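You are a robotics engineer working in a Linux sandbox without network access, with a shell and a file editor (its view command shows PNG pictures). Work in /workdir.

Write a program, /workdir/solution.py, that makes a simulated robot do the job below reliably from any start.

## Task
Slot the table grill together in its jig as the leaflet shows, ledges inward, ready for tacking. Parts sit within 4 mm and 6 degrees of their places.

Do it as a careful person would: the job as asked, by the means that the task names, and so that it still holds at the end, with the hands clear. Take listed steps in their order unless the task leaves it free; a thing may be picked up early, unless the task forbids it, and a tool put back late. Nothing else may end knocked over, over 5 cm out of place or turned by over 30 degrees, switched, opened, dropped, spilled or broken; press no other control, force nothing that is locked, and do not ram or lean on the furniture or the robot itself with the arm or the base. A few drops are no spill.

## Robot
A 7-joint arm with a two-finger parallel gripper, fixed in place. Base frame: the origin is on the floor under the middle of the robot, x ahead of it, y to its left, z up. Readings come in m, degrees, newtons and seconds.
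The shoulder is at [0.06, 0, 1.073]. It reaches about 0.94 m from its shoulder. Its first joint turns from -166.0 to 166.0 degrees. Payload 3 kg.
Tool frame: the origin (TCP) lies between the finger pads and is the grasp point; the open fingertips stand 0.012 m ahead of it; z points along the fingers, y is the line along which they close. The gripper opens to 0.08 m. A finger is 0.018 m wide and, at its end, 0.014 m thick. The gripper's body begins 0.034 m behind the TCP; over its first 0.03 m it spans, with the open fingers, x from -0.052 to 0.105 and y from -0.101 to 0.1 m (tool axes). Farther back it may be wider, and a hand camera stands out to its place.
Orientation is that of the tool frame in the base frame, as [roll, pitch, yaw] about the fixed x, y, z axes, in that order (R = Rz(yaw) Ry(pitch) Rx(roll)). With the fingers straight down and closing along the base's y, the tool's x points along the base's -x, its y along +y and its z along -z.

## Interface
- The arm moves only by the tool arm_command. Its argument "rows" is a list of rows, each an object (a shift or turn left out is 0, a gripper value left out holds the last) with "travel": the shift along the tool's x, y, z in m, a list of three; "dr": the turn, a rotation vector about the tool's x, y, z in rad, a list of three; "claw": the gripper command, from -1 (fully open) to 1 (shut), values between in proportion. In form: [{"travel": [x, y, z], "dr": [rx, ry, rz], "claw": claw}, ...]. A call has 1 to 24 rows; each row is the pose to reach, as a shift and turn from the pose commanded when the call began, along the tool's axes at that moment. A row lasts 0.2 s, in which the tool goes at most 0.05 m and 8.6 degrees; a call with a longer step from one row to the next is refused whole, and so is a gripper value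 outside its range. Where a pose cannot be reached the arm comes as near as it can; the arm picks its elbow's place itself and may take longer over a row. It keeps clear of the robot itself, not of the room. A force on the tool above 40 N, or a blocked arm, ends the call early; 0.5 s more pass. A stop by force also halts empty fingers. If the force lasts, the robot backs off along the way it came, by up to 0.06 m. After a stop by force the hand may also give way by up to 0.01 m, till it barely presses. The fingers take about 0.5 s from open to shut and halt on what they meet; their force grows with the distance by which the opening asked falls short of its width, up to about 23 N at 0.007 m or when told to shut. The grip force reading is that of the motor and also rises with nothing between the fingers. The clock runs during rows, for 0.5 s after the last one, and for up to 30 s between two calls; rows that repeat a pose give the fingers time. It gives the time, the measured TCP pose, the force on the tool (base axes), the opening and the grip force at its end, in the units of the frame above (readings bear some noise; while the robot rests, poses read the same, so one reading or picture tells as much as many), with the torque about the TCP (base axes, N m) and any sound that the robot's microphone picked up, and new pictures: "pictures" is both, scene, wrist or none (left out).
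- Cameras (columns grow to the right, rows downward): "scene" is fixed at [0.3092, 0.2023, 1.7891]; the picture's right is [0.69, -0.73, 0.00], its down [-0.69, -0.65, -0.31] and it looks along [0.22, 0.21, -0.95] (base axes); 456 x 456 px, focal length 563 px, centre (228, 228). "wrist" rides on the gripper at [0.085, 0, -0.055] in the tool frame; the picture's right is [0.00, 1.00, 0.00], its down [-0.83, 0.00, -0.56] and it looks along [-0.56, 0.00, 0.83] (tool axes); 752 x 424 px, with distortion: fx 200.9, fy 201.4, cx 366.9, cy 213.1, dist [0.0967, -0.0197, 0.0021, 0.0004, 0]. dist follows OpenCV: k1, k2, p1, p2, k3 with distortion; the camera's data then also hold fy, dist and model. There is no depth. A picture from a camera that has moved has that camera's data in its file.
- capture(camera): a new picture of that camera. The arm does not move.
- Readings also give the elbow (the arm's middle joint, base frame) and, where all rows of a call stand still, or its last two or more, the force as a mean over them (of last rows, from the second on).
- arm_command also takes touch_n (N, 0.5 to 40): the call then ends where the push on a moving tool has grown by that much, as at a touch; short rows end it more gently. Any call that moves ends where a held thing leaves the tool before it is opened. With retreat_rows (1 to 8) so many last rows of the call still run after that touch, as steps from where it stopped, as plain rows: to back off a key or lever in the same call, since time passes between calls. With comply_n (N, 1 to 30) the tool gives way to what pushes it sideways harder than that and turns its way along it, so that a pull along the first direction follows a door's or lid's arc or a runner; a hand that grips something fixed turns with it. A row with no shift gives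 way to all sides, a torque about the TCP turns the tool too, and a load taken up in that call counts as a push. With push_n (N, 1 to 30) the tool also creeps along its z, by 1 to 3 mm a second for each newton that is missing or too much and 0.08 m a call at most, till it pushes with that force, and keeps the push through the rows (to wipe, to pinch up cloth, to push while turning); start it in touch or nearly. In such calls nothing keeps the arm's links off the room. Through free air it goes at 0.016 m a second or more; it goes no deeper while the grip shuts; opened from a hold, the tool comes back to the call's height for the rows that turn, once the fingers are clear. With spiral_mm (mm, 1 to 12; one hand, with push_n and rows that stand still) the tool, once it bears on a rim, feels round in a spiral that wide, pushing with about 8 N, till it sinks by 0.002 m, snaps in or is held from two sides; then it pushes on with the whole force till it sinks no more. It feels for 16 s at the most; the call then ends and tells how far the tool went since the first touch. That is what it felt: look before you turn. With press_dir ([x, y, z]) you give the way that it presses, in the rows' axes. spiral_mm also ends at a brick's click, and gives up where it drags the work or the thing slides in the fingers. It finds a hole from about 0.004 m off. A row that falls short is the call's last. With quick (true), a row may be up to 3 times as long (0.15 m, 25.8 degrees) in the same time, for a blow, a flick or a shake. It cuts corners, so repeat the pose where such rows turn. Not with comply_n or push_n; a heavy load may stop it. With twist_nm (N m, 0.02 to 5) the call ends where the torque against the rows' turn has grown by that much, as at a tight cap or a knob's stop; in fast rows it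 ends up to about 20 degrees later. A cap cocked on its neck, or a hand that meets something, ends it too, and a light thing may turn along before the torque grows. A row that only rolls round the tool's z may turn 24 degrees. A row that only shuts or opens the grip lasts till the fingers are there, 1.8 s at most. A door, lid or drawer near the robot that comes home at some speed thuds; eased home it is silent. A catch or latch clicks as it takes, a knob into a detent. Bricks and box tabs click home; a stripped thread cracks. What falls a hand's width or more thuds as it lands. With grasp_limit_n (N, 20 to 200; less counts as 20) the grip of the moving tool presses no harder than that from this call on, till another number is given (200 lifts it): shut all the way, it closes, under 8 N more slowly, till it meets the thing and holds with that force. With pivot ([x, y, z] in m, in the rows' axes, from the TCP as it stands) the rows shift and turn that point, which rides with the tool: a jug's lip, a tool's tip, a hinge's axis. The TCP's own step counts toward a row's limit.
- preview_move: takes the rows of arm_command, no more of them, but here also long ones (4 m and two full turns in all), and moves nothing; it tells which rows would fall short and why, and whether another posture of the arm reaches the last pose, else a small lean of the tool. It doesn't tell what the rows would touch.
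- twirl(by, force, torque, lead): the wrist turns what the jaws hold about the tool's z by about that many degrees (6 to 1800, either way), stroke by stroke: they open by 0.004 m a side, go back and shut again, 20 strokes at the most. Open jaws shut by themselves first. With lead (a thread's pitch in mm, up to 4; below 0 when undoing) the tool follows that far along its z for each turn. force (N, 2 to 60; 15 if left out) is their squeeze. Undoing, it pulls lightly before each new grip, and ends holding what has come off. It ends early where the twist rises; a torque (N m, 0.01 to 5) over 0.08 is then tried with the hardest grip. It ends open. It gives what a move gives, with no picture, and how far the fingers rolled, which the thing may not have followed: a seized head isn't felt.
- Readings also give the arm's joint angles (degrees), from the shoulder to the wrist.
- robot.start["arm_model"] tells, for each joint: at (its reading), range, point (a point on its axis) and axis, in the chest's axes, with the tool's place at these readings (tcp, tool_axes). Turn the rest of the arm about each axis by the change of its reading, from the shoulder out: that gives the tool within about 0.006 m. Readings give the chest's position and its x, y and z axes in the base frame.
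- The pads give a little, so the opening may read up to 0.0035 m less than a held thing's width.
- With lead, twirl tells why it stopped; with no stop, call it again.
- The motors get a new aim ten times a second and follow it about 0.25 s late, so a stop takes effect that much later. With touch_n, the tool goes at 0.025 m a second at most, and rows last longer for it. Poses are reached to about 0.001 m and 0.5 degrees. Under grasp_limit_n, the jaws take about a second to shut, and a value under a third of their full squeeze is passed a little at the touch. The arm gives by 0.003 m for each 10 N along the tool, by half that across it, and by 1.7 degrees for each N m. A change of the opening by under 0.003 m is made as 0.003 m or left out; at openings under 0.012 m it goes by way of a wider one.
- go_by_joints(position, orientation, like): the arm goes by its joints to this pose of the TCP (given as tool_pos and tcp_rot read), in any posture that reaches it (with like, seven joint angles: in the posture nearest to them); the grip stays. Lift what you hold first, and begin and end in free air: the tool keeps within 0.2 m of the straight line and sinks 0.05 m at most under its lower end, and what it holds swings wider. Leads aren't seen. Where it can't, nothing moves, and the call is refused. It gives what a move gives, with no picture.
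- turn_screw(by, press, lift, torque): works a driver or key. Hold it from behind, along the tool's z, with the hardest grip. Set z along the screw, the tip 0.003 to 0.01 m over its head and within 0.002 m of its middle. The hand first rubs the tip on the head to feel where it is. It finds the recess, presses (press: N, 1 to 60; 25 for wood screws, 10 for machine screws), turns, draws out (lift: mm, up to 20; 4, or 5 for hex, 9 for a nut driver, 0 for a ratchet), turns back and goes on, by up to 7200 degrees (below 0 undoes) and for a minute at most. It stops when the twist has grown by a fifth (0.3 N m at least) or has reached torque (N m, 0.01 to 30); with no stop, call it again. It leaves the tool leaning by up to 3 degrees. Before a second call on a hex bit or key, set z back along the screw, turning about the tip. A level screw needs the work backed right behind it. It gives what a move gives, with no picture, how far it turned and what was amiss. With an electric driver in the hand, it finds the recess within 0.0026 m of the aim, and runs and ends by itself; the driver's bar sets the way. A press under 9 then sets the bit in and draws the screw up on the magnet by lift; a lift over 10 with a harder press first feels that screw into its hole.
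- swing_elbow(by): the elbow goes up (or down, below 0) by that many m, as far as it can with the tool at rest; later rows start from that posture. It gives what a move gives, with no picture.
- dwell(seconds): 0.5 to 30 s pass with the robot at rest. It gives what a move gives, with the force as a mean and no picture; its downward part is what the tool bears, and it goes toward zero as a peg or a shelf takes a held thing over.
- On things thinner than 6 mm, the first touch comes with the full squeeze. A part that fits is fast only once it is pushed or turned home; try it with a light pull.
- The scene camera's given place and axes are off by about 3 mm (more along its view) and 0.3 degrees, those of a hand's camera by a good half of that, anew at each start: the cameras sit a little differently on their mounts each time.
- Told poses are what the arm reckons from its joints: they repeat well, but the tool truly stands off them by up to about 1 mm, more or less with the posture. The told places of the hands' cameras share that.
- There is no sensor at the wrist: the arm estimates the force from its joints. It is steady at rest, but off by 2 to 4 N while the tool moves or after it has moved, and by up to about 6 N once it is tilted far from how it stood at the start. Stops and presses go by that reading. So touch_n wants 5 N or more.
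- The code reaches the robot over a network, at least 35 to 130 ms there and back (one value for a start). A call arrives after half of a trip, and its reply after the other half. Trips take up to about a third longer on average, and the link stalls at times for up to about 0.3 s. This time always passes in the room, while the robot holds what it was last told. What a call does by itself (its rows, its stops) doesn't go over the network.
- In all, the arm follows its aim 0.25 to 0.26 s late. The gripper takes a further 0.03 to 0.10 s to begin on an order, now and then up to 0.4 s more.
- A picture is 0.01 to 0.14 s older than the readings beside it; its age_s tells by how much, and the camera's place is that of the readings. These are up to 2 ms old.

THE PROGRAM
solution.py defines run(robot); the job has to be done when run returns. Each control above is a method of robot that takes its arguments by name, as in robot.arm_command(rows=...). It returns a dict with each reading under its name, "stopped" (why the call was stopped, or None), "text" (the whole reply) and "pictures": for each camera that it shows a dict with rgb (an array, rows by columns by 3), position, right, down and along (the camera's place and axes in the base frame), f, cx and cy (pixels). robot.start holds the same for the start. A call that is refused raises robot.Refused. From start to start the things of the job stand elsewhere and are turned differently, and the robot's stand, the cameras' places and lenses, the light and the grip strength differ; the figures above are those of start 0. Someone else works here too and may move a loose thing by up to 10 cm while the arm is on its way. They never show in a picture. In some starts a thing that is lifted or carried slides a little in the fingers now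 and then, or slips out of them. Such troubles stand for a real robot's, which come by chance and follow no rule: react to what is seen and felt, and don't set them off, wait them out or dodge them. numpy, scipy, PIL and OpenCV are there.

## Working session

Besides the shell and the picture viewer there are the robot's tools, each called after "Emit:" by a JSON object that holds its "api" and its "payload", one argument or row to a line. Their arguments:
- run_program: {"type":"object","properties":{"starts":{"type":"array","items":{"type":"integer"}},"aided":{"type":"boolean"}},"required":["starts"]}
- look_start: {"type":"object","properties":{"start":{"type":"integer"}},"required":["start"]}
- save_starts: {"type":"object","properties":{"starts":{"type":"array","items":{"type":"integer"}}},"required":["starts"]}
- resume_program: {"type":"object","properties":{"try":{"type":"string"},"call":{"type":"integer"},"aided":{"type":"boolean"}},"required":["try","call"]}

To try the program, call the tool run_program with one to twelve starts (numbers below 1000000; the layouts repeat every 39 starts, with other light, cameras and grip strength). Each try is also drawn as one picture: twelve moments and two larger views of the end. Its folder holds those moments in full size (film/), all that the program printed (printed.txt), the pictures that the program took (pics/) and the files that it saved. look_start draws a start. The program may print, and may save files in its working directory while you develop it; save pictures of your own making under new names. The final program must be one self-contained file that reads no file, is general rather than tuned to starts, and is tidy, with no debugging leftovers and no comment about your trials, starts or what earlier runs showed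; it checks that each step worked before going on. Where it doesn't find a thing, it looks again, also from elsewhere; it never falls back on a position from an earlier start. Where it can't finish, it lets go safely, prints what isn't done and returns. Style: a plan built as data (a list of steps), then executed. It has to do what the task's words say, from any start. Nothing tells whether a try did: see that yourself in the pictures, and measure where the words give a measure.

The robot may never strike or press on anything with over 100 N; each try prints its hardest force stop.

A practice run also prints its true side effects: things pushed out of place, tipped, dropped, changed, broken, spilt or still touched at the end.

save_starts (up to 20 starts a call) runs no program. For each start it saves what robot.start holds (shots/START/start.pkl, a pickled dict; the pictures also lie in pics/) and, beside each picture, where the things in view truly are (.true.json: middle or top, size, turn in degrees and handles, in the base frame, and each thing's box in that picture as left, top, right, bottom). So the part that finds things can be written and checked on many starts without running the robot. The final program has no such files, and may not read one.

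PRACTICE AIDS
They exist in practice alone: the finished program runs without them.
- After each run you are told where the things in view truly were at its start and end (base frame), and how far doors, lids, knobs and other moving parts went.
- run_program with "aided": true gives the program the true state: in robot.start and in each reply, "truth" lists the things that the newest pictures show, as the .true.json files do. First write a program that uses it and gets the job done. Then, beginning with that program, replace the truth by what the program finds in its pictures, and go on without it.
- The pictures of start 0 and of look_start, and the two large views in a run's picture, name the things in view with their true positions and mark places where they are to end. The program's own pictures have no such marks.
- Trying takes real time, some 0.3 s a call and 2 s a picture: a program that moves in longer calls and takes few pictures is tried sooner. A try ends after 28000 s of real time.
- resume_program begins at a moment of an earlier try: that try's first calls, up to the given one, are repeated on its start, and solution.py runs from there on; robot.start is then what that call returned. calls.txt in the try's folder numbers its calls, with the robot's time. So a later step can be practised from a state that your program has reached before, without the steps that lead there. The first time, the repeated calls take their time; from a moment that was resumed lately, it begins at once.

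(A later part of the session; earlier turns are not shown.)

Emit:
{"api": "run_program", "payload": {
  "starts": [308,313,314,315,319,322,327,328,333,335]
}}

```text
start 308: the program ran to its end; ended at 2222 s after 808 calls; force stops 0; side effects: none; picture: runs/038_start308/film.png
truly, at the start (base frame, m): end plate middle [0.287, 0.568, 0.798], turned 45.0 degrees; side plate middle [0.225, 0.631, 0.778], turned 45.0 degrees; grill handle middle [0.214, 0.44, 0.752], turned 16.0 degrees; end plate middle [0.318, 0.538, 0.798], turned 45.0 degrees; side plate middle [0.255, 0.6, 0.778], turned 45.0 degrees; grill handle middle [0.295, 0.33, 0.752], turned -74.0 degrees; charcoal plate middle [0.627, 0.297, 0.754], turned -35.0 degrees; grill rod middle [0.36, 0.546, 0.745], turned -144.0 degrees; grill rod middle [0.443, 0.117, 0.745], turned 137.0 degrees; grill rod middle [0.416, 0.232, 0.745], turned -140.0 degrees; grill rod middle [0.491, 0.436, 0.753], turned -56.0 degrees; grill rod middle [0.723, 0.209, 0.745], turned 40.0 degrees
truly, at the end (base frame, m): end plate middle [0.397, 0.487, 0.8], turned -135.0 degrees; side plate middle [0.406, 0.392, 0.82], turned 135.0 degrees; grill handle middle [0.214, 0.44, 0.752], turned 16.0 degrees; end plate middle [0.501, 0.382, 0.8], turned 45.0 degrees; side plate middle [0.491, 0.477, 0.82], turned 135.0 degrees; grill handle middle [0.295, 0.33, 0.752], turned -74.0 degrees; charcoal plate middle [0.447, 0.435, 0.807], turned -45.0 degrees; grill rod middle [0.36, 0.546, 0.745], turned -144.0 degrees; grill rod middle [0.429, 0.454, 0.849], turned 45.0 degrees; grill rod middle [0.468, 0.414, 0.849], turned 45.0 degrees; grill rod middle [0.489, 0.395, 0.849], turned -135.0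 degrees; grill rod middle [0.45, 0.435, 0.849], turned 45.0 degrees; short mitred tube middle [0.627, 0.059, 0.75], turned 45.0 degrees; long mitred tube middle [0.751, 0.182, 0.75], turned 45.0 degrees; short mitred tube middle [0.664, 0.022, 0.75], turned 45.0 degrees; long mitred tube middle [0.788, 0.146, 0.75], turned 45.0 degrees
clear the jig: there is no room to grasp the rod
clear the jig: there is no room to grasp the rod
fit rod 5: there is no room to grasp the rod
fit rod 5: there is no room to grasp the rod
fit rod 5: there is no room to grasp the rod
fit rod 5: there is no room to grasp the rod
fit rod 5: there is no room to grasp the rod
fit rod 5: there is no room to grasp the rod
fit rod 5: there is no room to grasp the rod
fit rod 5: there is no room to grasp the rod
fit rod 5: there is no room to grasp the rod
fit rod 5: there is no room to grasp the rod
fit rod 5: there is no room to grasp the rod
fit rod 5: there is no room to grasp the rod
fit rod 5: there is no room to grasp the rod
fit rod 5: there is no room to grasp the rod
Not done: fit rod 5, fit the right handle, fit the left handle
time 2221.8 cpu 849 views 319 calls 807

start 313: the program ran to its end; ended at 641 s after 318 calls; force stops 0; side effects: none; picture: runs/038_start313/film.png
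truly, at the start (base frame, m): end plate middle [0.322, 0.604, 0.798], turned 45.0 degrees; side plate middle [0.26, 0.666, 0.778], turned 45.0 degrees; grill handle middle [0.221, 0.453, 0.752], turned 67.0 degrees; end plate middle [0.353, 0.573, 0.798], turned 45.0 degrees; side plate middle [0.291, 0.636, 0.778], turned 45.0 degrees; grill handle middle [0.424, 0.295, 0.752], turned -111.0 degrees; charcoal plate middle [0.719, 0.332, 0.754], turned 27.0 degrees; grill rod middle [0.441, 0.44, 0.753], turned -60.0 degrees; grill rod middle [0.575, 0.531, 0.751], turned -16.0 degrees; grill rod middle [0.483, 0.48, 0.753], turned 127.0 degrees; grill rod middle [0.59, 0.187, 0.76], turned 45.0 degrees; grill rod middle [0.636, 0.139, 0.745], turned -127.0 degrees; short mitred tube middle [0.663, 0.094, 0.75], turned 45.0 degrees; short mitred tube middle [0.699, 0.057, 0.75], turned 45.0 degrees
truly, at the end (base frame, m): end plate middle [0.432, 0.523, 0.8], turned -135.0 degrees; side plate middle [0.442, 0.428, 0.82], turned 135.0 degrees; grill handle middle [0.411, 0.545, 0.84], turned 135.0 degrees; end plate middle [0.537, 0.418, 0.8], turned 45.0 degrees; side plate middle [0.527, 0.513, 0.82], turned 135.0 degrees; grill handle middle [0.559, 0.397, 0.84], turned -45.0 degrees; charcoal plate middle [0.484, 0.47, 0.807], turned 135.0 degrees; grill rod middle [0.485, 0.47, 0.849], turned -135.0 degrees; grill rod middle [0.524, 0.43, 0.849], turned -135.0 degrees; grill rod middle [0.505, 0.45, 0.849], turned 45.0 degrees; grill rod middle [0.465, 0.49, 0.849], turned 45.0 degrees; grill rod middle [0.445, 0.51, 0.849], turned -135.0 degrees; leaflet middle [0.778, 0.608, 0.873], turned -38.0 degrees; long mitred tube middle [0.786, 0.218, 0.75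], turned 45.0 degrees; short mitred tube middle [0.663, 0.094, 0.75], turned 45.0 degrees
The grill is slotted together.
time 641.0 cpu 100 views 76 calls 317

start 314: the program ran to its end; ended at 646 s after 301 calls; force stops 0; side effects: none; picture: runs/038_start314/film.png
truly, at the start (base frame, m): end plate middle [0.555, 0.099, 0.798], turned 0.0 degrees; side plate middle [0.555, 0.187, 0.778], turned 0.0 degrees; grill handle middle [0.385, -0.01, 0.752], turned 134.0 degrees; end plate middle [0.555, 0.056, 0.798], turned 0.0 degrees; side plate middle [0.555, 0.144, 0.778], turned 0.0 degrees; grill handle middle [0.402, -0.123, 0.752], turned 100.0 degrees; charcoal plate middle [0.606, -0.389, 0.754], turned -89.0 degrees; grill rod middle [0.519, -0.075, 0.753], turned -110.0 degrees; grill rod middle [0.45, -0.305, 0.76], turned 0.0 degrees; grill rod middle [0.45, -0.345, 0.76], turned 0.0 degrees; grill rod middle [0.444, -0.385, 0.76], turned 0.0 degrees; grill rod middle [0.713, -0.295, 0.745], turned -75.0 degrees; short mitred tube middle [0.435, -0.502, 0.75], turned 0.0 degrees; short mitred tube middle [0.435, -0.554, 0.75], turned 0.0 degrees; locating peg middle [0.405, -0.615, 0.772], turned -90.0 degrees; locating peg middle [0.453, -0.615, 0.772], turned -90.0 degrees
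truly, at the end (base frame, m): end plate middle [0.575, -0.036, 0.8], turned 180.0 degrees; side plate middle [0.515, -0.11, 0.82], turned 90.0 degrees; grill handle middle [0.575, -0.005, 0.84], turned 90.0 degrees; end plate middle [0.575, -0.184, 0.8], turned 0.0 degrees; side plate middle [0.635, -0.11, 0.82], turned 90.0 degrees; grill handle middle [0.575, -0.215, 0.84], turned -90.0 degrees; charcoal plate middle [0.574, -0.111, 0.807], turned 90.0 degrees; grill rod middle [0.574, -0.111, 0.849], turned -180.0 degrees; grill rod middle [0.574, -0.138, 0.849], turned 0.0 degrees; grill rod middle [0.575, -0.167, 0.849], turned 0.0 degrees; grill rod middle [0.574, -0.083, 0.849], turned 0.0 degrees; grill rod middle [0.575, -0.054, 0.849], turned -180.0 degrees; leaflet middle [0.888, -0.246, 0.873], turned -90.0 degrees; long mitred tube middle [0.61, -0.502, 0.75], turned 0.0 degrees; short mitred tube middle [0.435, -0.502, 0.75], turned 0.0 degrees
The grill is slotted together.
time 646.2 cpu 114 views 74 calls 300

start 315: the program ran to its end; ended at 602 s after 284 calls; force stops 0; side effects: none; picture: runs/038_start315/film.png
truly, at the start (base frame, m): end plate middle [0.555, 0.099, 0.798], turned 0.0 degrees; side plate middle [0.555, 0.187, 0.778], turned 0.0 degrees; grill handle middle [0.412, 0.056, 0.752], turned 150.0 degrees; end plate middle [0.555, 0.056, 0.798], turned 0.0 degrees; side plate middle [0.555, 0.144, 0.778], turned 0.0 degrees; grill handle middle [0.4, -0.19, 0.752], turned -138.0 degrees; charcoal plate middle [0.662, -0.357, 0.754], turned 88.0 degrees; grill rod middle [0.402, -0.386, 0.76], turned -180.0 degrees; grill rod middle [0.547, -0.193, 0.753], turned -140.0 degrees; grill rod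 middle [0.45, -0.345, 0.76], turned 0.0 degrees; grill rod middle [0.491, -0.471, 0.745], turned -61.0 degrees; grill rod middle [0.574, -0.388, 0.745], turned -91.0 degrees
truly, at the end (base frame, m): end plate middle [0.575, -0.036, 0.801], turned -180.0 degrees; side plate middle [0.515, -0.11, 0.82], turned 90.0 degrees; grill handle middle [0.575, -0.215, 0.84], turned -90.0 degrees; end plate middle [0.575, -0.184, 0.801], turned 0.0 degrees; side plate middle [0.635, -0.11, 0.82], turned 90.0 degrees; grill handle middle [0.575, -0.005, 0.84], turned 90.0 degrees; charcoal plate middle [0.575, -0.11, 0.807], turned 90.0 degrees; grill rod middle [0.576, -0.082, 0.849], turned -180.0 degrees; grill rod middle [0.575, -0.139, 0.849], turned -180.0 degrees; grill rod middle [0.576, -0.166, 0.849], turned 0.0 degrees; grill rod middle [0.576, -0.054, 0.849], turned -180.0 degrees; grill rod middle [0.576, -0.11, 0.849], turned -180.0 degrees; leaflet middle [0.875, -0.1, 0.873], turned -97.0 degrees; long mitred tube middle [0.61, -0.502, 0.75], turned 0.0 degrees; short mitred tube middle [0.435, -0.502, 0.75], turned 0.0 degrees
The grill is slotted together.
time 602.1 cpu 102 views 70 calls 283

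start 319: the program ran to its end; ended at 787 s after 352 calls; force stops 0; side effects: none; picture: runs/038_start319/film.png
truly, at the start (base frame, m): end plate middle [0.322, 0.604, 0.798], turned 45.0 degrees; side plate middle [0.26, 0.666, 0.778], turned 45.0 degrees; grill handle middle [0.288, 0.427, 0.752], turned 135.0 degrees; end plate middle [0.353, 0.573, 0.798], turned 45.0 degrees; side plate middle [0.291, 0.636, 0.778], turned 45.0 degrees; grill handle middle [0.441, 0.279, 0.752], turned -170.0 degrees; charcoal plate middle [0.684, 0.349, 0.754], turned 45.0 degrees; grill rod middle [0.75, 0.229, 0.745], turned -146.0 degrees; grill rod middle [0.6, 0.153, 0.748], turned 117.0 degrees; grill rod middle [0.592, 0.436, 0.753], turned 15.0 degrees; grill rod middle [0.497, 0.473, 0.753], turned 55.0 degrees; grill rod middle [0.704, 0.11, 0.745], turned -135.0 degrees
truly, at the end (base frame, m): end plate middle [0.432, 0.522, 0.8], turned -135.0 degrees; side plate middle [0.442, 0.427, 0.82], turned 135.0 degrees; grill handle middle [0.559, 0.396, 0.84], turned -45.0 degrees; end plate middle [0.537, 0.417, 0.8], turned 45.0 degrees; side plate middle [0.527, 0.512, 0.82], turned 135.0 degrees; grill handle middle [0.41, 0.544, 0.84], turned 135.0 degrees; charcoal plate middle [0.485, 0.471, 0.807], turned 135.0 degrees; grill rod middle [0.466, 0.49, 0.849], turned 45.0 degrees; grill rod middle [0.485, 0.47, 0.849], turned 45.0 degrees; grill rod middle [0.525, 0.431, 0.849], turned -135.0 degrees; grill rod middle [0.504, 0.449, 0.849], turned 45.0 degrees; grill rod middle [0.445, 0.509, 0.849], turned 45.0 degrees; leaflet middle [0.725, 0.644, 0.873], turned -52.0 degrees; long mitred tube middle [0.786, 0.218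, 0.75], turned 45.0 degrees; short mitred tube middle [0.663, 0.094, 0.75], turned 45.0 degrees
fit rod 4: the fingers met something on their way down
fit rod 5: the fingers met something on their way down
The grill is slotted together.
time 786.7 cpu 153 views 83 calls 351

start 322: the program ran to its end; ended at 1690 s after 601 calls; force stops 0; side effects: none; picture: runs/038_start322/film.png
truly, at the start (base frame, m): end plate middle [0.322, 0.604, 0.798], turned 45.0 degrees; side plate middle [0.26, 0.666, 0.778], turned 45.0 degrees; grill handle middle [0.227, 0.495, 0.752], turned 133.0 degrees; end plate middle [0.353, 0.573, 0.798], turned 45.0 degrees; side plate middle [0.291, 0.636, 0.778], turned 45.0 degrees; grill handle middle [0.378, 0.317, 0.752], turned -46.0 degrees; charcoal plate middle [0.69, 0.353, 0.754], turned 145.0 degrees; grill rod middle [0.517, 0.511, 0.756], turned -84.0 degrees; grill rod middle [0.534, 0.244, 0.76], turned 45.0 degrees; grill rod middle [0.405, 0.437, 0.758], turned 163.0 degrees; grill rod middle [0.639, 0.099, 0.745], turned 48.0 degrees; grill rod middle [0.629, 0.143, 0.745], turned 45.0 degrees; short mitred tube middle [0.651, 0.084, 0.75], turned 46.0 degrees; short mitred tube middle [0.699, 0.057, 0.75], turned 45.0 degrees; locating peg middle [0.721, -0.007, 0.772], turned -45.0 degrees
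truly, at the end (base frame, m): end plate middle [0.432, 0.522, 0.8], turned -135.0 degrees; side plate middle [0.298, 0.625, 0.746], turned 128.0 degrees; grill handle middle [0.227, 0.495, 0.752], turned 133.0 degrees; end plate middle [0.537, 0.418, 0.8], turned 45.0 degrees; side plate middle [0.526, 0.512, 0.82], turned 135.0 degrees; grill handle middle [0.378, 0.317, 0.752], turned -46.0 degrees; charcoal plate middle [0.69, 0.353, 0.754], turned 145.0 degrees; grill rod middle [0.59, 0.188, 0.76], turned -135.0 degrees; grill rod middle [0.534, 0.244, 0.76], turned 45.0 degrees; grill rod middle [0.562, 0.215, 0.76], turned 45.0 degrees; grill rod middle [0.639, 0.099, 0.745], turned 48.0 degrees; grill rod middle [0.629, 0.143, 0.745], turned 45.0 degrees; short mitred tube middle [0.651, 0.084, 0.75], turned 46.0 degrees; long mitred tube middle [0.786, 0.218, 0.75], turned 45.0 degrees; short mitred tube middle [0.699, 0.057, 0.75], turned 45.0 degrees; long mitred tube middle [0.823, 0.181, 0.75], turned 45.0 degrees
clear the jig: the part slipped out of the fingers
fit the near side plate: the part slipped out of the fingers
fit the near side plate: the part slipped out of the fingers
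fit the near side plate: the fingers missed the side plate
fit the near side plate: there is no room to grasp the side plate
fit the near side plate: there is no room to grasp the side plate
fit the near side plate: there is no room to grasp the side plate
fit the near side plate: there is no room to grasp the side plate
fit the near side plate: there is no room to grasp the side plate
fit the near side plate: there is no room to grasp the side plate
fit the near side plate: there is no room to grasp the side plate
fit the near side plate: there is no room to grasp the side plate
fit the near side plate: there is no room to grasp the side plate
fit the near side plate: there is no room to grasp the side plate
fit the near side plate: there is no room to grasp the side plate
Not done: fit the near side plate, fit the charcoal plate, fit rod 1, fit rod 2, fit rod 3, fit rod 4, fit rod 5, fit the right handle, fit the left handle
time 1690.3 cpu 711 views 247 calls 600

start 327: the program ran to its end; ended at 637 s after 304 calls; force stops 0; side effects: none; picture: runs/038_start327/film.png
truly, at the start (base frame, m): end plate middle [0.322, 0.675, 0.798], turned 45.0 degrees; side plate middle [0.26, 0.737, 0.778], turned 45.0 degrees; grill handle middle [0.284, 0.52, 0.752], turned -44.0 degrees; end plate middle [0.353, 0.644, 0.798], turned 45.0 degrees; side plate middle [0.291, 0.706, 0.778], turned 45.0 degrees; grill handle middle [0.354, 0.425, 0.752], turned 87.0 degrees; charcoal plate middle [0.715, 0.411, 0.754], turned 153.0 degrees; grill rod middle [0.416, 0.284, 0.745], turned -50.0 degrees; grill rod middle [0.483, 0.558, 0.753], turned -48.0 degrees; grill rod middle [0.562, 0.286, 0.76], turned 45.0 degrees; grill rod middle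 [0.576, 0.476, 0.753], turned -125.0 degrees; grill rod middle [0.619, 0.23, 0.76], turned 45.0 degrees; short mitred tube middle [0.663, 0.165, 0.75], turned 45.0 degrees; short mitred tube middle [0.699, 0.128, 0.75], turned 45.0 degrees
truly, at the end (base frame, m): end plate middle [0.432, 0.593, 0.8], turned -135.0 degrees; side plate middle [0.442, 0.498, 0.82], turned 135.0 degrees; grill handle middle [0.558, 0.467, 0.84], turned -45.0 degrees; end plate middle [0.537, 0.489, 0.8], turned 45.0 degrees; side plate middle [0.527, 0.583, 0.82], turned 135.0 degrees; grill handle middle [0.41, 0.615, 0.84], turned 135.0 degrees; charcoal plate middle [0.485, 0.541, 0.807], turned -45.0 degrees; grill rod middle [0.444, 0.581, 0.849], turned -135.0 degrees; grill rod middle [0.524, 0.501, 0.849], turned -135.0 degrees; grill rod middle [0.484, 0.54, 0.849], turned 45.0 degrees; grill rod middle [0.504, 0.52, 0.849], turned -135.0 degrees; grill rod middle [0.464, 0.56, 0.849], turned 45.0 degrees; leaflet middle [0.711, 0.773, 0.873], turned -48.0 degrees; long mitred tube middle [0.786, 0.288, 0.75], turned 45.0 degrees; short mitred tube middle [0.663, 0.165, 0.75], turned 45.0 degrees
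fit the left handle: the fingers missed the handle
The grill is slotted together.
time 637.0 cpu 110 views 78 calls 303

start 328: the program ran to its end; ended at 926 s after 808 calls; force stops 0; side effects: none; picture: runs/038_start328/film.png
truly, at the start (base frame, m): end plate middle [0.181, 0.533, 0.798], turned 45.0 degrees; side plate middle [0.119, 0.595, 0.778], turned 45.0 degrees; grill handle middle [0.105, 0.4, 0.752], turned 155.0 degrees; end plate middle [0.211, 0.503, 0.798], turned 45.0 degrees; side plate middle [0.149, 0.565, 0.778], turned 45.0 degrees; grill handle middle [0.244, 0.236, 0.752], turned 42.0 degrees; charcoal plate middle [0.547, 0.331, 0.754], turned -129.0 degrees; grill rod middle [0.336, 0.416, 0.753], turned -15.0 degrees; grill rod middle [0.295, 0.322, 0.753], turned -66.0 degrees; grill rod middle [0.421, 0.145, 0.76], turned 45.0 degrees; grill rod middle [0.425, 0.206, 0.759], turned 40.0 degrees; grill rod middle [0.55, 0.08, 0.745], turned -8.0 degrees; short mitred tube middle [0.526, 0.023, 0.75], turned 50.0 degrees; short mitred tube middle [0.566, -0.011, 0.75], turned 50.0 degrees; locating peg middle [0.614, -0.044, 0.772], turned -45.0 degrees; locating peg middle [0.58, -0.078, 0.772], turned -45.0 degrees
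truly, at the end (base frame, m): end plate middle [0.181, 0.533, 0.798], turned 45.0 degrees; side plate middle [0.119, 0.595, 0.778], turned 45.0 degrees; grill handle middle [0.105, 0.4, 0.752], turned 155.0 degrees; end plate middle [0.211, 0.503, 0.798], turned 45.0 degrees; side plate middle [0.149, 0.565, 0.778], turned 45.0 degrees; grill handle middle [0.244, 0.236, 0.752], turned 42.0 degrees; charcoal plate middle [0.547, 0.331, 0.754], turned -129.0 degrees; grill rod middle [0.336, 0.416, 0.753], turned -15.0 degrees; grill rod middle [0.391, 0.171, 0.765], turned -135.0 degrees; grill rod middle [0.421, 0.145, 0.76], turned 45.0 degrees; grill rod middle [0.425, 0.204, 0.76], turned 45.0 degrees; grill rod middle [0.55, 0.08, 0.745], turned -8.0 degrees; short mitred tube middle [0.526, 0.023, 0.75], turned 50.0 degrees; long mitred tube middle [0.639, 0.157, 0.75], turned 50.0 degrees; short mitred tube middle [0.566, -0.011, 0.75], turned 50.0 degrees; long mitred tube middle [0.679, 0.123, 0.75], turned 50.0 degrees
clear the jig: the rod would not go down
empty the hand: the rod would not go down
empty the hand: the rod would not go down
empty the hand: the rod would not go down
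empty the hand: the rod would not go down
empty the hand: the rod would not go down
empty the hand: the rod would not go down
empty the hand: the rod would not go down
empty the hand: the rod would not go down
Not done: empty the hand, clear the jig, fit the right end plate, fit the left end plate, fit the far side plate, fit the near side plate, fit the charcoal plate, fit rod 1, fit rod 2, fit rod 3, fit rod 4, fit rod 5, fit the right handle, fit the left handle, check the grill
time 926.4 cpu 61 views 46 calls 807

start 333: the program ran to its end; ended at 665 s after 312 calls; force stops 0; side effects: none; picture: runs/038_start333/film.png
truly, at the start (base frame, m): end plate middle [0.555, 0.099, 0.798], turned 0.0 degrees; side plate middle [0.555, 0.187, 0.778], turned 0.0 degrees; grill handle middle [0.387, 0.105, 0.752], turned -42.0 degrees; end plate middle [0.555, 0.056, 0.798], turned 0.0 degrees; side plate middle [0.555, 0.144, 0.778], turned 0.0 degrees; grill handle middle [0.416, -0.178, 0.752], turned 85.0 degrees; charcoal plate middle [0.622, -0.338, 0.754], turned 175.0 degrees; grill rod middle [0.693, -0.123, 0.751], turned 170.0 degrees; grill rod middle [0.349, -0.225, 0.745], turned 91.0 degrees; grill rod middle [0.577, -0.101, 0.753], turned 82.0 degrees; grill rod middle [0.45, -0.385, 0.76], turned 0.0 degrees; grill rod middle [0.692, -0.446, 0.745], turned -15.0 degrees
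truly, at the end (base frame, m): end plate middle [0.575, -0.036, 0.8], turned 180.0 degrees; side plate middle [0.515, -0.11, 0.82], turned 90.0 degrees; grill handle middle [0.575, -0.005, 0.84], turned 90.0 degrees; end plate middle [0.575, -0.184, 0.8], turned 0.0 degrees; side plate middle [0.635, -0.11, 0.82], turned 90.0 degrees; grill handle middle [0.575, -0.215, 0.84], turned -90.0 degrees; charcoal plate middle [0.574, -0.111, 0.807], turned 90.0 degrees; grill rod middle [0.575, -0.139, 0.849], turned 0.0 degrees; grill rod middle [0.576, -0.054, 0.849], turned 180.0 degrees; grill rod middle [0.575, -0.166, 0.849], turned 0.0 degrees; grill rod middle [0.575, -0.11, 0.849], turned 0.0 degrees; grill rod middle [0.576, -0.083, 0.849], turned -180.0 degrees; leaflet middle [0.907, -0.132, 0.873], turned -90.0 degrees; short mitred tube middle [0.56, -0.486, 0.75], turned 1.0 degrees; long mitred tube middle [0.735, -0.483, 0.75], turned 1.0 degrees
The grill is slotted together.
time 664.5 cpu 107 views 75 calls 311

start 335: the program ran to its end; ended at 712 s after 306 calls; force stops 0; side effects: none; picture: runs/038_start335/film.png
truly, at the start (base frame, m): end plate middle [0.555, 0.099, 0.798], turned 0.0 degrees; side plate middle [0.555, 0.187, 0.778], turned 0.0 degrees; grill handle middle [0.402, 0.052, 0.752], turned -20.0 degrees; end plate middle [0.555, 0.056, 0.798], turned 0.0 degrees; side plate middle [0.555, 0.144, 0.778], turned 0.0 degrees; grill handle middle [0.379, -0.108, 0.752], turned -174.0 degrees; charcoal plate middle [0.672, -0.385, 0.754], turned 85.0 degrees; grill rod middle [0.45, -0.265, 0.76], turned 0.0 degrees; grill rod middle [0.469, -0.083, 0.745], turned 94.0 degrees; grill rod middle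 [0.45, -0.345, 0.76], turned 0.0 degrees; grill rod middle [0.422, -0.454, 0.745], turned -160.0 degrees; grill rod middle [0.587, -0.209, 0.753], turned -60.0 degrees; short mitred tube middle [0.435, -0.502, 0.75], turned 0.0 degrees; locating peg middle [0.405, -0.615, 0.772], turned -90.0 degrees; short mitred tube middle [0.435, -0.554, 0.75], turned 0.0 degrees; locating peg middle [0.453, -0.615, 0.772], turned -90.0 degrees
truly, at the end (base frame, m): end plate middle [0.575, -0.036, 0.801], turned -180.0 degrees; side plate middle [0.515, -0.11, 0.82], turned 90.0 degrees; grill handle middle [0.575, -0.005, 0.84], turned 90.0 degrees; end plate middle [0.575, -0.184, 0.801], turned 0.0 degrees; side plate middle [0.635, -0.11, 0.82], turned 90.0 degrees; grill handle middle [0.575, -0.215, 0.84], turned -90.0 degrees; charcoal plate middle [0.575, -0.112, 0.807], turned -90.0 degrees; grill rod middle [0.575, -0.083, 0.849], turned 0.0 degrees; grill rod middle [0.575, -0.111, 0.849], turned -180.0 degrees; grill rod middle [0.575, -0.167, 0.849], turned 0.0 degrees; grill rod middle [0.575, -0.054, 0.849], turned -180.0 degrees; grill rod middle [0.575, -0.139, 0.849], turned -180.0 degrees; leaflet middle [0.787, -0.076, 0.873], turned -89.0 degrees; long mitred tube middle [0.61, -0.502, 0.75], turned 0.0 degrees; short mitred tube middle [0.435, -0.502, 0.75], turned 0.0 degrees
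The grill is slotted together.
time 712.2 cpu 153 views 75 calls 305
```

```bash
cd /workdir; cat dev/S.sh; dev/S.sh 038_start308 'plan_push|locate|push |clear_jig|take ' 40
```

```text
#!/bin/bash
# S.sh run pattern lines: short log
awk "/$2/&&!f{f=1} f" /workdir/runs/$1/log.txt | grep -v '  \. \|feel_to\|line_up\| -> True  $\|> None  cpu\| release$\| hover \| check \| locate [A-Z]\| take \| lower \| look [0-9]\|^          \| elbow \|take_stock\|check_grill\| survey$\|plan_push \|^ *[0-9.]* c[0-9]* *\(fit\|take\|put\|clear_jig\) !!\|OK $\| fit [A-Z]\|: touch\| lay_aside$\|_plate ' | sed 's/<bound.*//; s/stopped in row/r/; s/, [A-Z]*([^)]*)s[0-9.]*\]$/]/; s/^ *//; s/  */ /g; s/\.[0-9]\([ )]\)/\1/g; s/Trouble //; s/-0 /0 /g; s/ c[0-9]* / /' | cut -c1-150 | head -${3:-40}
71 clear_jig
107 pick ROD(32 -29 13 | 78 0 0)s1.00 G(12 0 7 | 0 0 0) o22 w9 a0 c1.3
121 put ROD(-125 -234 20 | 0 0 0)s0.00 8
128 read_grip -> None ROD(13 0 6 | -180 0 -180)s0.00 
232 clear_jig
329 clear_jig
358 pick END(-18 160 7 | 0 0 -0)s0.64 G(0 0 84 | 0 0 0) o16 w3 a0 c0.0
371 put END(0 -80 8 | 0 0 0)s0.00 14 None
376 read_grip -> None END(0 0 84 | -180 0 -180)s0.00 
393 pick END(-20 203 6 | 0 0 -0)s0.56 G(0 0 84 | 180 0 0) o16 w3 a0 c0.1
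406 put END(0 80 8 | 180 0 0)s0.00 14 None
415 read_grip -> None END(9 0 82 | 0 2 180)s0.00 
447 read_grip -> None END(-2 0 84 | 0 -3 180)s0.00 
466 pick SIDE(-19 254 6 | 0 0 -0)s0.51 G(0 0 44 | 0 0 0) o16 w3 a0 c0.0
482 read_grip -> None SIDE(0 0 43 | -180 0 -180)s0.00 
510 pick SIDE(-18 297 7 | 0 0 0)s0.57 G(0 0 44 | 0 0 0) o16 w3 a0 c0.0
531 read_grip -> None SIDE(-1 0 43 | -180 0 -180)s0.00 
555 pick CHARCOAL(29 -224 0 | 99 0 0)s0.65 G(0 0 30 | 0 0 0) o22 w4 a0 c0.0
568 read_grip -> None CHARCOAL(0 0 30 | 180 1 -179)s0.49 
607 pick ROD(-125 -233 19 | 0 0 0)s1.00 G(0 0 7 | 0 0 0) o22 w9 a0 c1.1
617 put ROD(0 -56 109 | 0 0 0)s0.00 10 None
623 read_grip -> None ROD(0 0 5 | 180 0 180)s0.00 
644 pick ROD(-166 -119 5 | 174 0 0)s1.00 G(34 0 9 | 0 -10 0) o22 w9 a0 c3.2
660 put ROD(0 -28 109 | 0 0 0)s0.00 10 None
671 read_grip -> None ROD(35 0 1 | -180 -10 -180)s0.00 
694 pick ROD(33 -352 5 | 174 0 0)s1.00 G(12 0 9 | 180 0 0) o22 w9 a0 c3.0
706 put ROD(0 0 109 | 0 0 0)s0.00 10 None
712 read_grip -> None ROD(-11 0 6 | 0 0 180)s0.00 
736 pick ROD(-229 -219 5 | 92 0 0)s1.00 G(-13 0 9 | 0 -10 0) o22 w9 a0 c2.0
753 put ROD(0 28 109 | 0 0 0)s0.00 10 None
762 read_grip -> None ROD(-10 0 10 | 180 -9 180)s0.00 
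904 inspect ROD(0 28 109 | 0 0 0)s0.00 [v103, v104] -> ROD(3 28 108 | 0 0 0)s0.77 NO 
906 inspect ROD(0 28 109 | 0 0 0)s0.00 [v105] -> ROD(3 28 109 | 0 0 -0)s0.77 NO 
910 inspect ROD(0 28 109 | 0 0 0)s0.00 [v105, v106, v107] -> ROD(3 29 108 | 0 0 0)s0.77 NO 
959 strays ROD [ 3 29. ] [ROD(1 28 109 | 0 0 0)s0.98, ROD(1 28 109 | 0 0 0)s0.98]
980 inspect ROD(0 28 109 | 0 0 0)s0.00 [v120] -> ROD(3 29 109 | 0 0 0)s0.77 NO 
984 inspect ROD(0 28 109 | 0 0 0)s0.00 [v120, v121, v122] -> ROD(3 28 109 | 0 0 -0)s0.76 NO 
990 pick ROD(3 28 108 | 0 0 0)s0.98 G(0 0 2 | 0 0 -3) o16 w9 a0 c1.6
1006 put ROD(0 28 109 | 0 0 0)s0.00 10 None
1009 read_grip -> None ROD(1 0 2 | -180 0 -180)s0.00 
```

```bash
cd /workdir; grep -n -m1 -A75 'lay_aside' runs/038_start328/log.txt | cut -c1-170; grep -A16 -m1 take_stock runs/038_start328/log.txt | cut -c1-150
```

```text
71: 122.4 c45   lay_aside
72- 122.4 c45    put ROD(-125.3 -195.6 20.4 | 0.0 0.1 0.1)s0.00 8
73- 122.4 c45     hover ROD(-125.3 -195.6 20.4 | 0.0 0.1 0.1)s0.00 8
74- 128.1 c46         . 24 tool(-111.0 -195.5 65.7 | -0.0 10.1 0.1) F [-1.7, 0.6, -2.1] gap 9.5 23.4N J [36, 11, -7, 151, -2, 27, -13]
75- 128.9 c47         . 1 tool(-111.5 -195.7 50.4 | -0.0 10.2 0.1) F [-1.7, 0.3, -2.7] gap 9.5 24.1N J [35, 14, -6, 150, -2, 24, -13]
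76- 129.7 c48       look 19 tool(-111.3 -195.5 50.7 | -0.0 10.2 0.1) gap 9.5
77- 129.7 c48      read_grip -> None ROD(12.2 -0.0 11.4 | 180.0 10.1 180.0)s0.00  
78- 129.7 c48     hover -> (-125.3 -195.6 20.4 | 0.0 0.1 0.1)  
79- 129.7 c48     line_up (-125.3 -195.6 33.4 | 0.0 0.1 0.1)
80- 130.5 c49         . 1 tool(-111.2 -195.5 42.2 | -0.0 10.1 0.1) F [-1.5, 0.6, -2.6] gap 9.5 23.8N J [35, 16, -6, 150, -2, 23, -13]
81- 130.5 c49     line_up -> [ 0.  0. -0.]  
82- 130.5 c49     lower (-125.3 -195.6 20.4 | 0.0 0.1 0.1) [ 0.  0. -0.] 2
83- 130.5 c49      feel_to (-125.3 -195.6 18.4 | 0.0 0.1 0.1) [ 0.  0. -0.]
84- 132.0 c50          STOP stopped in row 4: touch tool(-111.0 -195.5 38.5 | -0.0 10.1 0.1) F [-1.2, 0.2, -3.0] gap 9.5 []
85- 132.0 c50      feel_to -> 11.04  
86- 132.8 c51         . 1 tool(-111.2 -195.4 41.2 | -0.0 10.1 0.1) F [-0.9, 0.5, -3.8] gap 9.5 24.2N J [37, 16, -8, 150, 0, 23, -14]
87- 133.5 c52         . 1 tool(-111.2 -194.0 40.9 | -0.0 10.1 0.1) F [-0.3, 0.4, -3.8] gap 9.5 24.2N J [37, 16, -8, 150, 0, 23, -14]
88- 133.5 c52      feel_to (-125.3 -195.6 18.4 | 0.0 0.1 0.1) [-0.   1.4 -0. ]
89- 134.9 c53          STOP stopped in row 4: touch tool(-110.8 -194.1 37.7 | -0.0 10.1 0.1) F [-0.4, -0.2, -2.5] gap 9.5 []
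90- 134.9 c53      feel_to -> 10.24  
91- 135.7 c54         . 1 tool(-111.3 -194.2 41.3 | -0.0 10.2 0.1) F [-0.5, 0.1, -3.1] gap 9.5 24.0N J [37, 16, -8, 150, 0, 23, -14]
92- 136.5 c55         . 1 tool(-111.7 -197.6 41.0 | -0.0 10.1 0.1) F [-0.3, -0.1, -2.6] gap 9.5 24.0N J [37, 16, -8, 150, 0, 23, -14]
93- 136.5 c55      feel_to (-125.3 -195.6 18.4 | 0.0 0.1 0.1) [ 0.  -1.4 -0. ]
94- 137.9 c56          STOP stopped in row 4: touch tool(-111.6 -197.4 37.6 | -0.0 10.1 0.1) F [-0.8, 0.1, -2.5] gap 9.5 []
95- 137.9 c56      feel_to -> 10.14  
96- 138.7 c57         . 1 tool(-111.7 -197.5 40.4 | -0.0 10.1 0.1) F [-0.9, 0.0, -2.6] gap 9.5 23.9N J [37, 16, -8, 150, 0, 23, -14]
97- 139.5 c58         . 1 tool(-110.1 -195.3 40.2 | 0.5 10.4 -0.3) F [-0.3, -0.9, -2.1] gap 9.5 23.6N J [38, 16, -8, 150, -1, 23, -14]
98- 139.5 c58      feel_to (-125.3 -195.6 18.4 | 0.0 0.1 0.1) [ 1.4  0.  -0. ]
99- 141.1 c59          STOP stopped in row 5: touch tool(-109.9 -195.1 36.2 | 0.5 10.4 -0.3) F [-0.9, -0.5, -0.8] gap 9.5 []
100- 141.1 c59      feel_to -> 8.81  
101- 141.9 c60         . 1 tool(-110.0 -195.0 39.2 | 0.5 10.5 -0.3) F [-0.5, -0.2, -2.7] gap 9.5 24.0N J [38, 16, -8, 150, -1, 23, -14]
102- 142.7 c61         . 1 tool(-113.2 -195.9 38.8 | -0.0 10.1 0.1) F [-0.4, -0.6, -1.4] gap 9.5 24.3N J [37, 16, -8, 150, 0, 22, -14]
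103- 142.7 c61      feel_to (-125.3 -195.6 18.4 | 0.0 0.1 0.1) [-1.4 -0.  -0. ]
104- 144.1 c62          STOP stopped in row 4: touch tool(-113.1 -195.7 36.0 | -0.0 10.1 0.1) F [-0.6, -0.8, -0.3] gap 9.5 []
105- 144.1 c62      feel_to -> 8.54  
106- 144.9 c63         . 1 tool(-112.9 -195.7 38.8 | -0.0 10.1 0.1) F [-1.1, -0.3, -1.8] gap 9.5 24.0N J [37, 16, -8, 150, 0, 22, -14]
107- 145.7 c64         . 1 tool(-109.3 -194.1 39.0 | -0.0 10.1 0.1) F [-0.6, -0.4, -2.5] gap 9.5 24.3N J [37, 16, -7, 150, 0, 22, -14]
108- 145.7 c64      feel_to (-125.3 -195.6 18.4 | 0.0 0.1 0.1) [ 1.4  1.4 -0. ]
109- 147.1 c65          STOP stopped in row 4: touch tool(-109.8 -194.3 36.3 | -0.0 10.1 0.1) F [-1.3, -0.4, -2.5] gap 9.5 []
110- 147.1 c65      feel_to -> 8.84  
111- 147.8 c66         . 1 tool(-110.3 -194.3 39.3 | -0.0 10.1 0.1) F [-0.9, -0.1, -2.7] gap 9.5 24.0N J [37, 16, -7, 150, 0, 23, -14]
112- 148.6 c67         . 1 tool(-112.8 -197.7 39.4 | -0.0 10.6 0.0) F [-1.7, 0.7, -2.6] gap 9.5 23.8N J [37, 16, -8, 150, -1, 23, -14]
113- 148.6 c67      feel_to (-125.3 -195.6 18.4 | 0.0 0.1 0.1) [-1.4 -1.4 -0. ]
114- 150.0 c68          STOP stopped in row 4: touch tool(-112.7 -197.1 36.4 | -0.0 10.5 0.1) F [-1.6, 0.1, -1.8] gap 9.5 []
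115- 150.0 c68      feel_to -> 9.03  
116- 150.8 c69         . 1 tool(-112.7 -197.1 39.3 | -0.0 10.5 0.0) F [-0.8, 0.5, -2.4] gap 9.5 24.2N J [37, 16, -8, 150, -1, 23, -14]
117- 151.6 c70         . 1 tool(-109.9 -196.9 39.4 | -0.0 10.5 0.0) F [-1.0, -0.4, -1.8] gap 9.5 24.1N J [37, 16, -7, 149, -1, 23, -14]
118- 151.6 c70      feel_to (-125.3 -195.6 18.4 | 0.0 0.1 0.1) [ 1.4 -1.4 -0. ]
119- 153.0 c71          STOP stopped in row 4: touch tool(-109.6 -196.7 36.6 | -0.0 10.4 0.0) F [-0.1, -0.2, -1.6] gap 9.5 []
120- 153.0 c71      feel_to -> 9.21  
121- 153.8 c72         . 1 tool(-109.8 -196.8 39.4 | -0.0 10.5 0.0) F [-0.7, 0.2, -2.4] gap 9.5 24.2N J [37, 16, -7, 149, -1, 23, -14]
122- 154.5 c73         . 1 tool(-112.3 -194.7 39.0 | -0.0 10.5 0.0) F [-0.4, -0.4, -2.5] gap 9.5 23.9N J [37, 16, -7, 150, -1, 23, -14]
123- 154.5 c73      feel_to (-125.3 -195.6 18.4 | 0.0 0.1 0.1) [-1.4  1.4 -0. ]
124- 156.0 c74          STOP stopped in row 4: touch tool(-112.2 -194.4 36.1 | 0.1 9.9 0.1) F [-1.1, -0.3, -0.6] gap 9.5 []
125- 156.0 c74      feel_to -> 8.59  
126- 156.0 c74     lower !! Trouble the rod would not go down
127- 156.0 c74     hover ROD(-125.3 -195.6 20.4 | 0.0 0.1 0.1)s0.00 8
128- 158.3 c75         . 7 tool(-111.9 -195.5 50.4 | 0.1 10.4 0.0) F [-1.9, -0.7, -1.4] gap 9.5 23.7N J [36, 14, -7, 150, -2, 24, -13]
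129- 159.1 c76       look 20 tool(-112.4 -196.3 50.3 | -0.0 10.4 -0.0) gap 9.5
130- 159.1 c76      read_grip -> None ROD(11.4 -0.0 11.3 | 180.0 10.1 180.0)s0.00  
131- 159.1 c76     hover -> (-125.3 -195.6 20.4 | 0.0 0.1 0.1)  
132- 159.1 c76     line_up (-125.3 -195.6 33.4 | 0.0 0.1 0.1)
133- 159.9 c77         . 1 tool(-112.3 -195.9 42.0 | -0.0 10.4 0.0) F [-0.8, -0.5, -1.7] gap 9.5 23.8N J [36, 16, -7, 150, -1, 23, -13]
134- 159.9 c77     line_up -> [-0. -0.  0.]  
135- 159.9 c77     lower (-125.3 -195.6 20.4 | 0.0 0.1 0.1) [-0. -0.  0.] 2
136- 159.9 c77      feel_to (-125.3 -195.6 18.4 | 0.0 0.1 0.1) [-0. -0.  0.]
137- 161.6 c78          STOP stopped in row 6: touch tool(-111.9 -196.1 36.2 | -0.0 10.3 0.0) F [-1.2, -0.1, -0.5] gap 9.5 []
138- 161.6 c78      feel_to -> 8.78  
139- 162.4 c79         . 1 tool(-112.1 -196.2 39.0 | -0.0 10.4 0.0) F [-0.4, -0.3, -1.9] gap 9.5 24.3N J [36, 16, -7, 150, -1, 23, -13]
140- 163.2 c80         . 1 tool(-112.7 -194.2 39.5 | 0.1 10.4 0.0) F [-0.3, 0.2, -2.0] gap 9.5 23.6N J [36, 16, -7, 150, -1, 23, -13]
141- 163.2 c80      feel_to (-125.3 -195.6 18.4 | 0.0 0.1 0.1) [-0.   1.4  0. ]
142- 164.6 c81          STOP stopped in row 4: touch tool(-112.5 -194.4 36.0 | -0.0 10.4 0.0) F [-1.0, -0.1, -1.2] gap 9.5 []
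143- 164.6 c81      feel_to -> 8.61  
144- 165.4 c82         . 1 tool(-112.9 -194.1 38.4 | -0.0 10.4 0.0) F [-1.5, -0.3, -1.9] gap 9.5 24.2N J [36, 16, -7, 150, -1, 23, -13]
145- 166.2 c83         . 1 tool(-112.2 -196.9 39.4 | -0.0 10.4 0.0) F [-2.1, -0.1, -1.6] gap 9.5 24.1N J [36, 16, -7, 150, -2, 23, -14]
146- 166.2 c83      feel_to (-125.3 -195.6 18.4 | 0.0 0.1 0.1) [ 0.  -1.4  0. ]
  70.5 c36   take_stock [v0, v1, v2, v3, v4, v5, v6, v7, v8, v9, v10, v11, v12, v13, v14, v15, v16] -> None 
              JIG(0.0 0.0 0.0 | 0.0 0.0 0.0)s0.00
              PLATE_RACK(-19.8 228.6 0.0 | -0.1 0.0 0.0)s0.46
              ROD_RACK(-125.3 -235.6 0.4 | 0.0 0.1 0.1)s0.44
              END(-19.9 160.2 6.7 | -0.1 0.0 0.1)s0.64
              END(-20.2 203.0 6.6 | -0.0 0.1 0.0)s0.45
              SIDE(-20.1 297.1 6.6 | -0.0 0.1 0.2)s0.50
              SIDE(-19.9 253.4 6.2 | -0.1 -0.0 -0.7)s0.37
              ROD(6.8 17.3 12.8 | 120.0 0.1 0.0)s1.00
              ROD(-125.3 -234.0 19.8 | -0.3 0.1 -0.0)s1.00
              ROD(-89.2 -20.6 12.8 | 68.9 0.1 0.0)s1.00
              ROD(-79.5 -372.1 5.1 | 126.5 -0.0 0.0)s0.99
              ROD(-75.7 -189.9 8.9 | -0.7 2.2 0.0)s0.52
              HANDLE(-209.9 -44.4 0.5 | -2.8 0.0 -0.0)s0.52
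              HANDLE(-159.8 145.6 0.5 | 109.7 -0.2 0.0)s0.42
              CHARCOAL(95.6 -192.6 -0.6 | 6.2 -0.2 -0.0)s0.65 cpu 46
  70.5 c36  survey -> None  cpu 47
```

View /workdir/runs/038_start322/film.png

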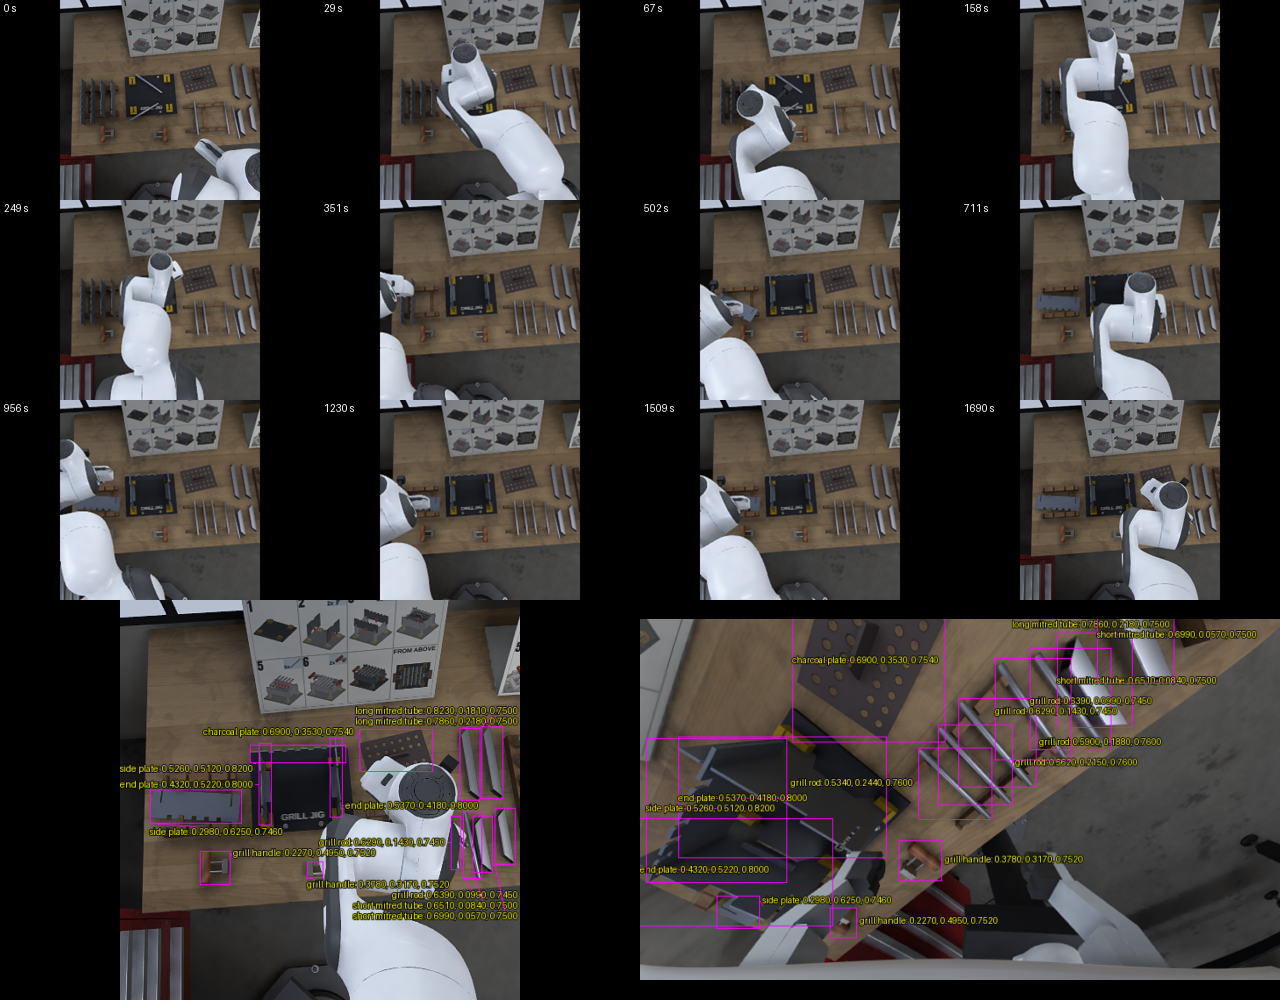

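```bash
cd /workdir; dev/S.sh 038_start322 'pick SIDE' 60
```

```text
354 pick SIDE(-19 253 6 | 0 0 -0)s0.46 G(0 0 44 | 0 0 0) o16 w3 a0 c0.0
370 read_grip -> None SIDE(0 0 43 | 180 0 180)s0.00 
398 pick SIDE(-20 296 6 | 0 0 0)s0.45 G(0 0 44 | 0 0 0) o16 w3 a0 c0.0
415 STOP r 15: the held thing left the tool tool(-33 204 145 | 69 0 -0) F [0.1, -0.6, 0.3] gap 0 []
467 strays SIDE [-33 204.6] [SIDE(-17 231 15 | 60 7 -76)s0.69, SIDE(-17 231 15 | 60 7 -76)s0.60]
505 pick SIDE(-17 231 15 | 60 7 -76)s0.69 G(-14 -11 32 | 0 0 90) o80 w65 a0 c10.9
529 put -> False 
529 set_down (87 0 114 | 90 0 -90) SIDE(87 0 114 | 90 0 -90)s0.00 12 3
547 STOP r 3: the held thing left the tool tool(-47 235 69 | 60 7 13) F [0.5, 0.1, -1.0] gap 0 []
547 set_down !! Slipped the part slipped out of the fingers
547 lay_aside !! Slipped the part slipped out of the fingers
600 strays SIDE [-17 230.8] [SIDE(-20 235 15 | 60 8 -75)s0.69, SIDE(-20 235 15 | 60 8 -75)s0.68]
637 pick SIDE(-20 235 15 | 60 8 -75)s0.69 G(-42 -5 66 | 0 -15 35) o16 w3 a35 c17.6
658 pick !! the fingers missed the side plate
665 strays SIDE [-47 251.3] [SIDE(10 236 6 | -97 0 90)s0.72, SIDE(10 236 6 | 82 0 -90)s0.72]
734 strays SIDE [ 10 236.7] [SIDE(10 237 7 | 82 0 -90)s0.70, SIDE(10 237 7 | 82 0 -90)s0.70]
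827 strays SIDE [ 10 236.5] [SIDE(10 237 7 | 82 0 -90)s0.70, SIDE(10 237 7 | 82 0 -90)s0.70]
919 strays SIDE [ 10 236.7] [SIDE(10 237 7 | 82 0 -90)s0.71, SIDE(-53 245 7 | 82 0 90)s0.36]
1012 strays SIDE [ 10 236.7] [SIDE(10 236 7 | -97 0 90)s0.70, SIDE(10 236 7 | 82 0 -90)s0.66]
1104 strays SIDE [ 10 236.5] [SIDE(10 236 7 | 82 0 -90)s0.70, SIDE(10 236 7 | 82 0 -87)s0.55]
1195 strays SIDE [ 10 236.6] [SIDE(10 236 7 | 82 0 -90)s0.68, SIDE(10 236 7 | -97 0 90)s0.67]
1289 strays SIDE [ 10 236.6] [SIDE(10 236 7 | 82 0 -90)s0.73, SIDE(10 236 7 | -97 0 90)s0.71]
1382 strays SIDE [ 10 236.6] [SIDE(10 236 7 | -97 0 90)s0.71, SIDE(10 236 7 | 82 0 -90)s0.66]
1475 strays SIDE [ 10 236.5] [SIDE(10 236 7 | 82 0 -90)s0.72, SIDE(10 237 7 | 82 0 -87)s0.55]
1567 strays SIDE [ 10 236.4] [SIDE(10 237 7 | -97 0 90)s0.73, SIDE(10 237 7 | 82 0 -90)s0.73]
1659 strays SIDE [ 10 236.6] [SIDE(10 236 7 | 82 0 -90)s0.72, SIDE(10 236 6 | 82 0 -85)s0.45]
1659 withdraw
```

```bash
cd /workdir; grep -n "PLATE_RACK\|RACK_FLOOR\|def slits\|^SIDE\|^END\|ROD_RACK\|^JIG" -A4 src/10_geometry.py | head -90; cd dev; grep -n "look [0-9]" ../runs/038_start322/log.txt | awk '$2+0>660 && $2+0<760' | cut -c1-120 | head -20
```

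```text
284:JIG, PLATE_RACK, ROD_RACK = draw_jig(), draw_plate_rack(), draw_rod_rack()
285:END, SIDE, CHARCOAL = draw_end_plate(), draw_side_plate(), draw_charcoal_plate()
286-ROD, HANDLE, TAB = draw_rod(), draw_handle(), draw_tab(Shape(creases=True))
287:FIXTURES, PLATES = (JIG, PLATE_RACK, ROD_RACK), (END, SIDE)
288-
289-
501: 662.5 c275    look 91 tool(-94.6 278.6 144.8 | 60.8 -0.0 -0.1) gap 79.9
503: 665.2 c277    look 92 tool(1.3 224.8 144.7 | 60.8 -0.0 -0.1) gap 79.9
506: 674.6 c279    look 93 tool(34.3 234.0 144.8 | 82.6 0.1 0.0) gap 79.9
508: 677.3 c281    look 94 tool(-74.7 248.3 144.5 | 82.6 0.2 0.0) gap 79.9
516: 696.9 c283  look 95 tool(60.2 60.8 190.1 | -0.1 9.9 0.2) gap 79.9
518: 699.9 c285  look 96 tool(60.7 -129.9 189.5 | -0.1 9.9 0.2) gap 79.9
520: 702.9 c287  look 97 tool(30.3 -290.1 189.5 | -0.1 9.9 0.2) gap 79.9
522: 705.7 c289  look 98 tool(-29.4 -419.9 189.7 | -0.1 9.8 0.2) gap 79.9
524: 708.5 c291  look 99 tool(-139.5 -330.0 189.8 | -0.1 9.9 0.2) gap 79.9
526: 711.9 c293  look 100 tool(-149.3 -89.8 190.0 | -0.1 9.9 0.1) gap 79.9
528: 715.4 c295  look 101 tool(-149.5 160.2 189.7 | -0.1 10.0 0.1) gap 79.9
530: 718.4 c297  look 102 tool(-9.9 260.5 190.1 | -0.1 10.0 0.1) gap 79.9
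532: 721.6 c299  look 103 tool(-39.5 60.4 190.1 | -0.1 9.9 0.1) gap 79.9
534: 724.5 c301  look 104 tool(-39.8 -79.7 189.6 | -0.1 9.9 0.2) gap 79.9
536: 730.6 c303  look 105 tool(-109.1 60.0 189.6 | 135.0 9.8 0.0) gap 79.9
538: 734.3 c305  look 106 tool(-109.1 -199.8 189.4 | 135.0 9.8 -0.1) gap 79.9
```

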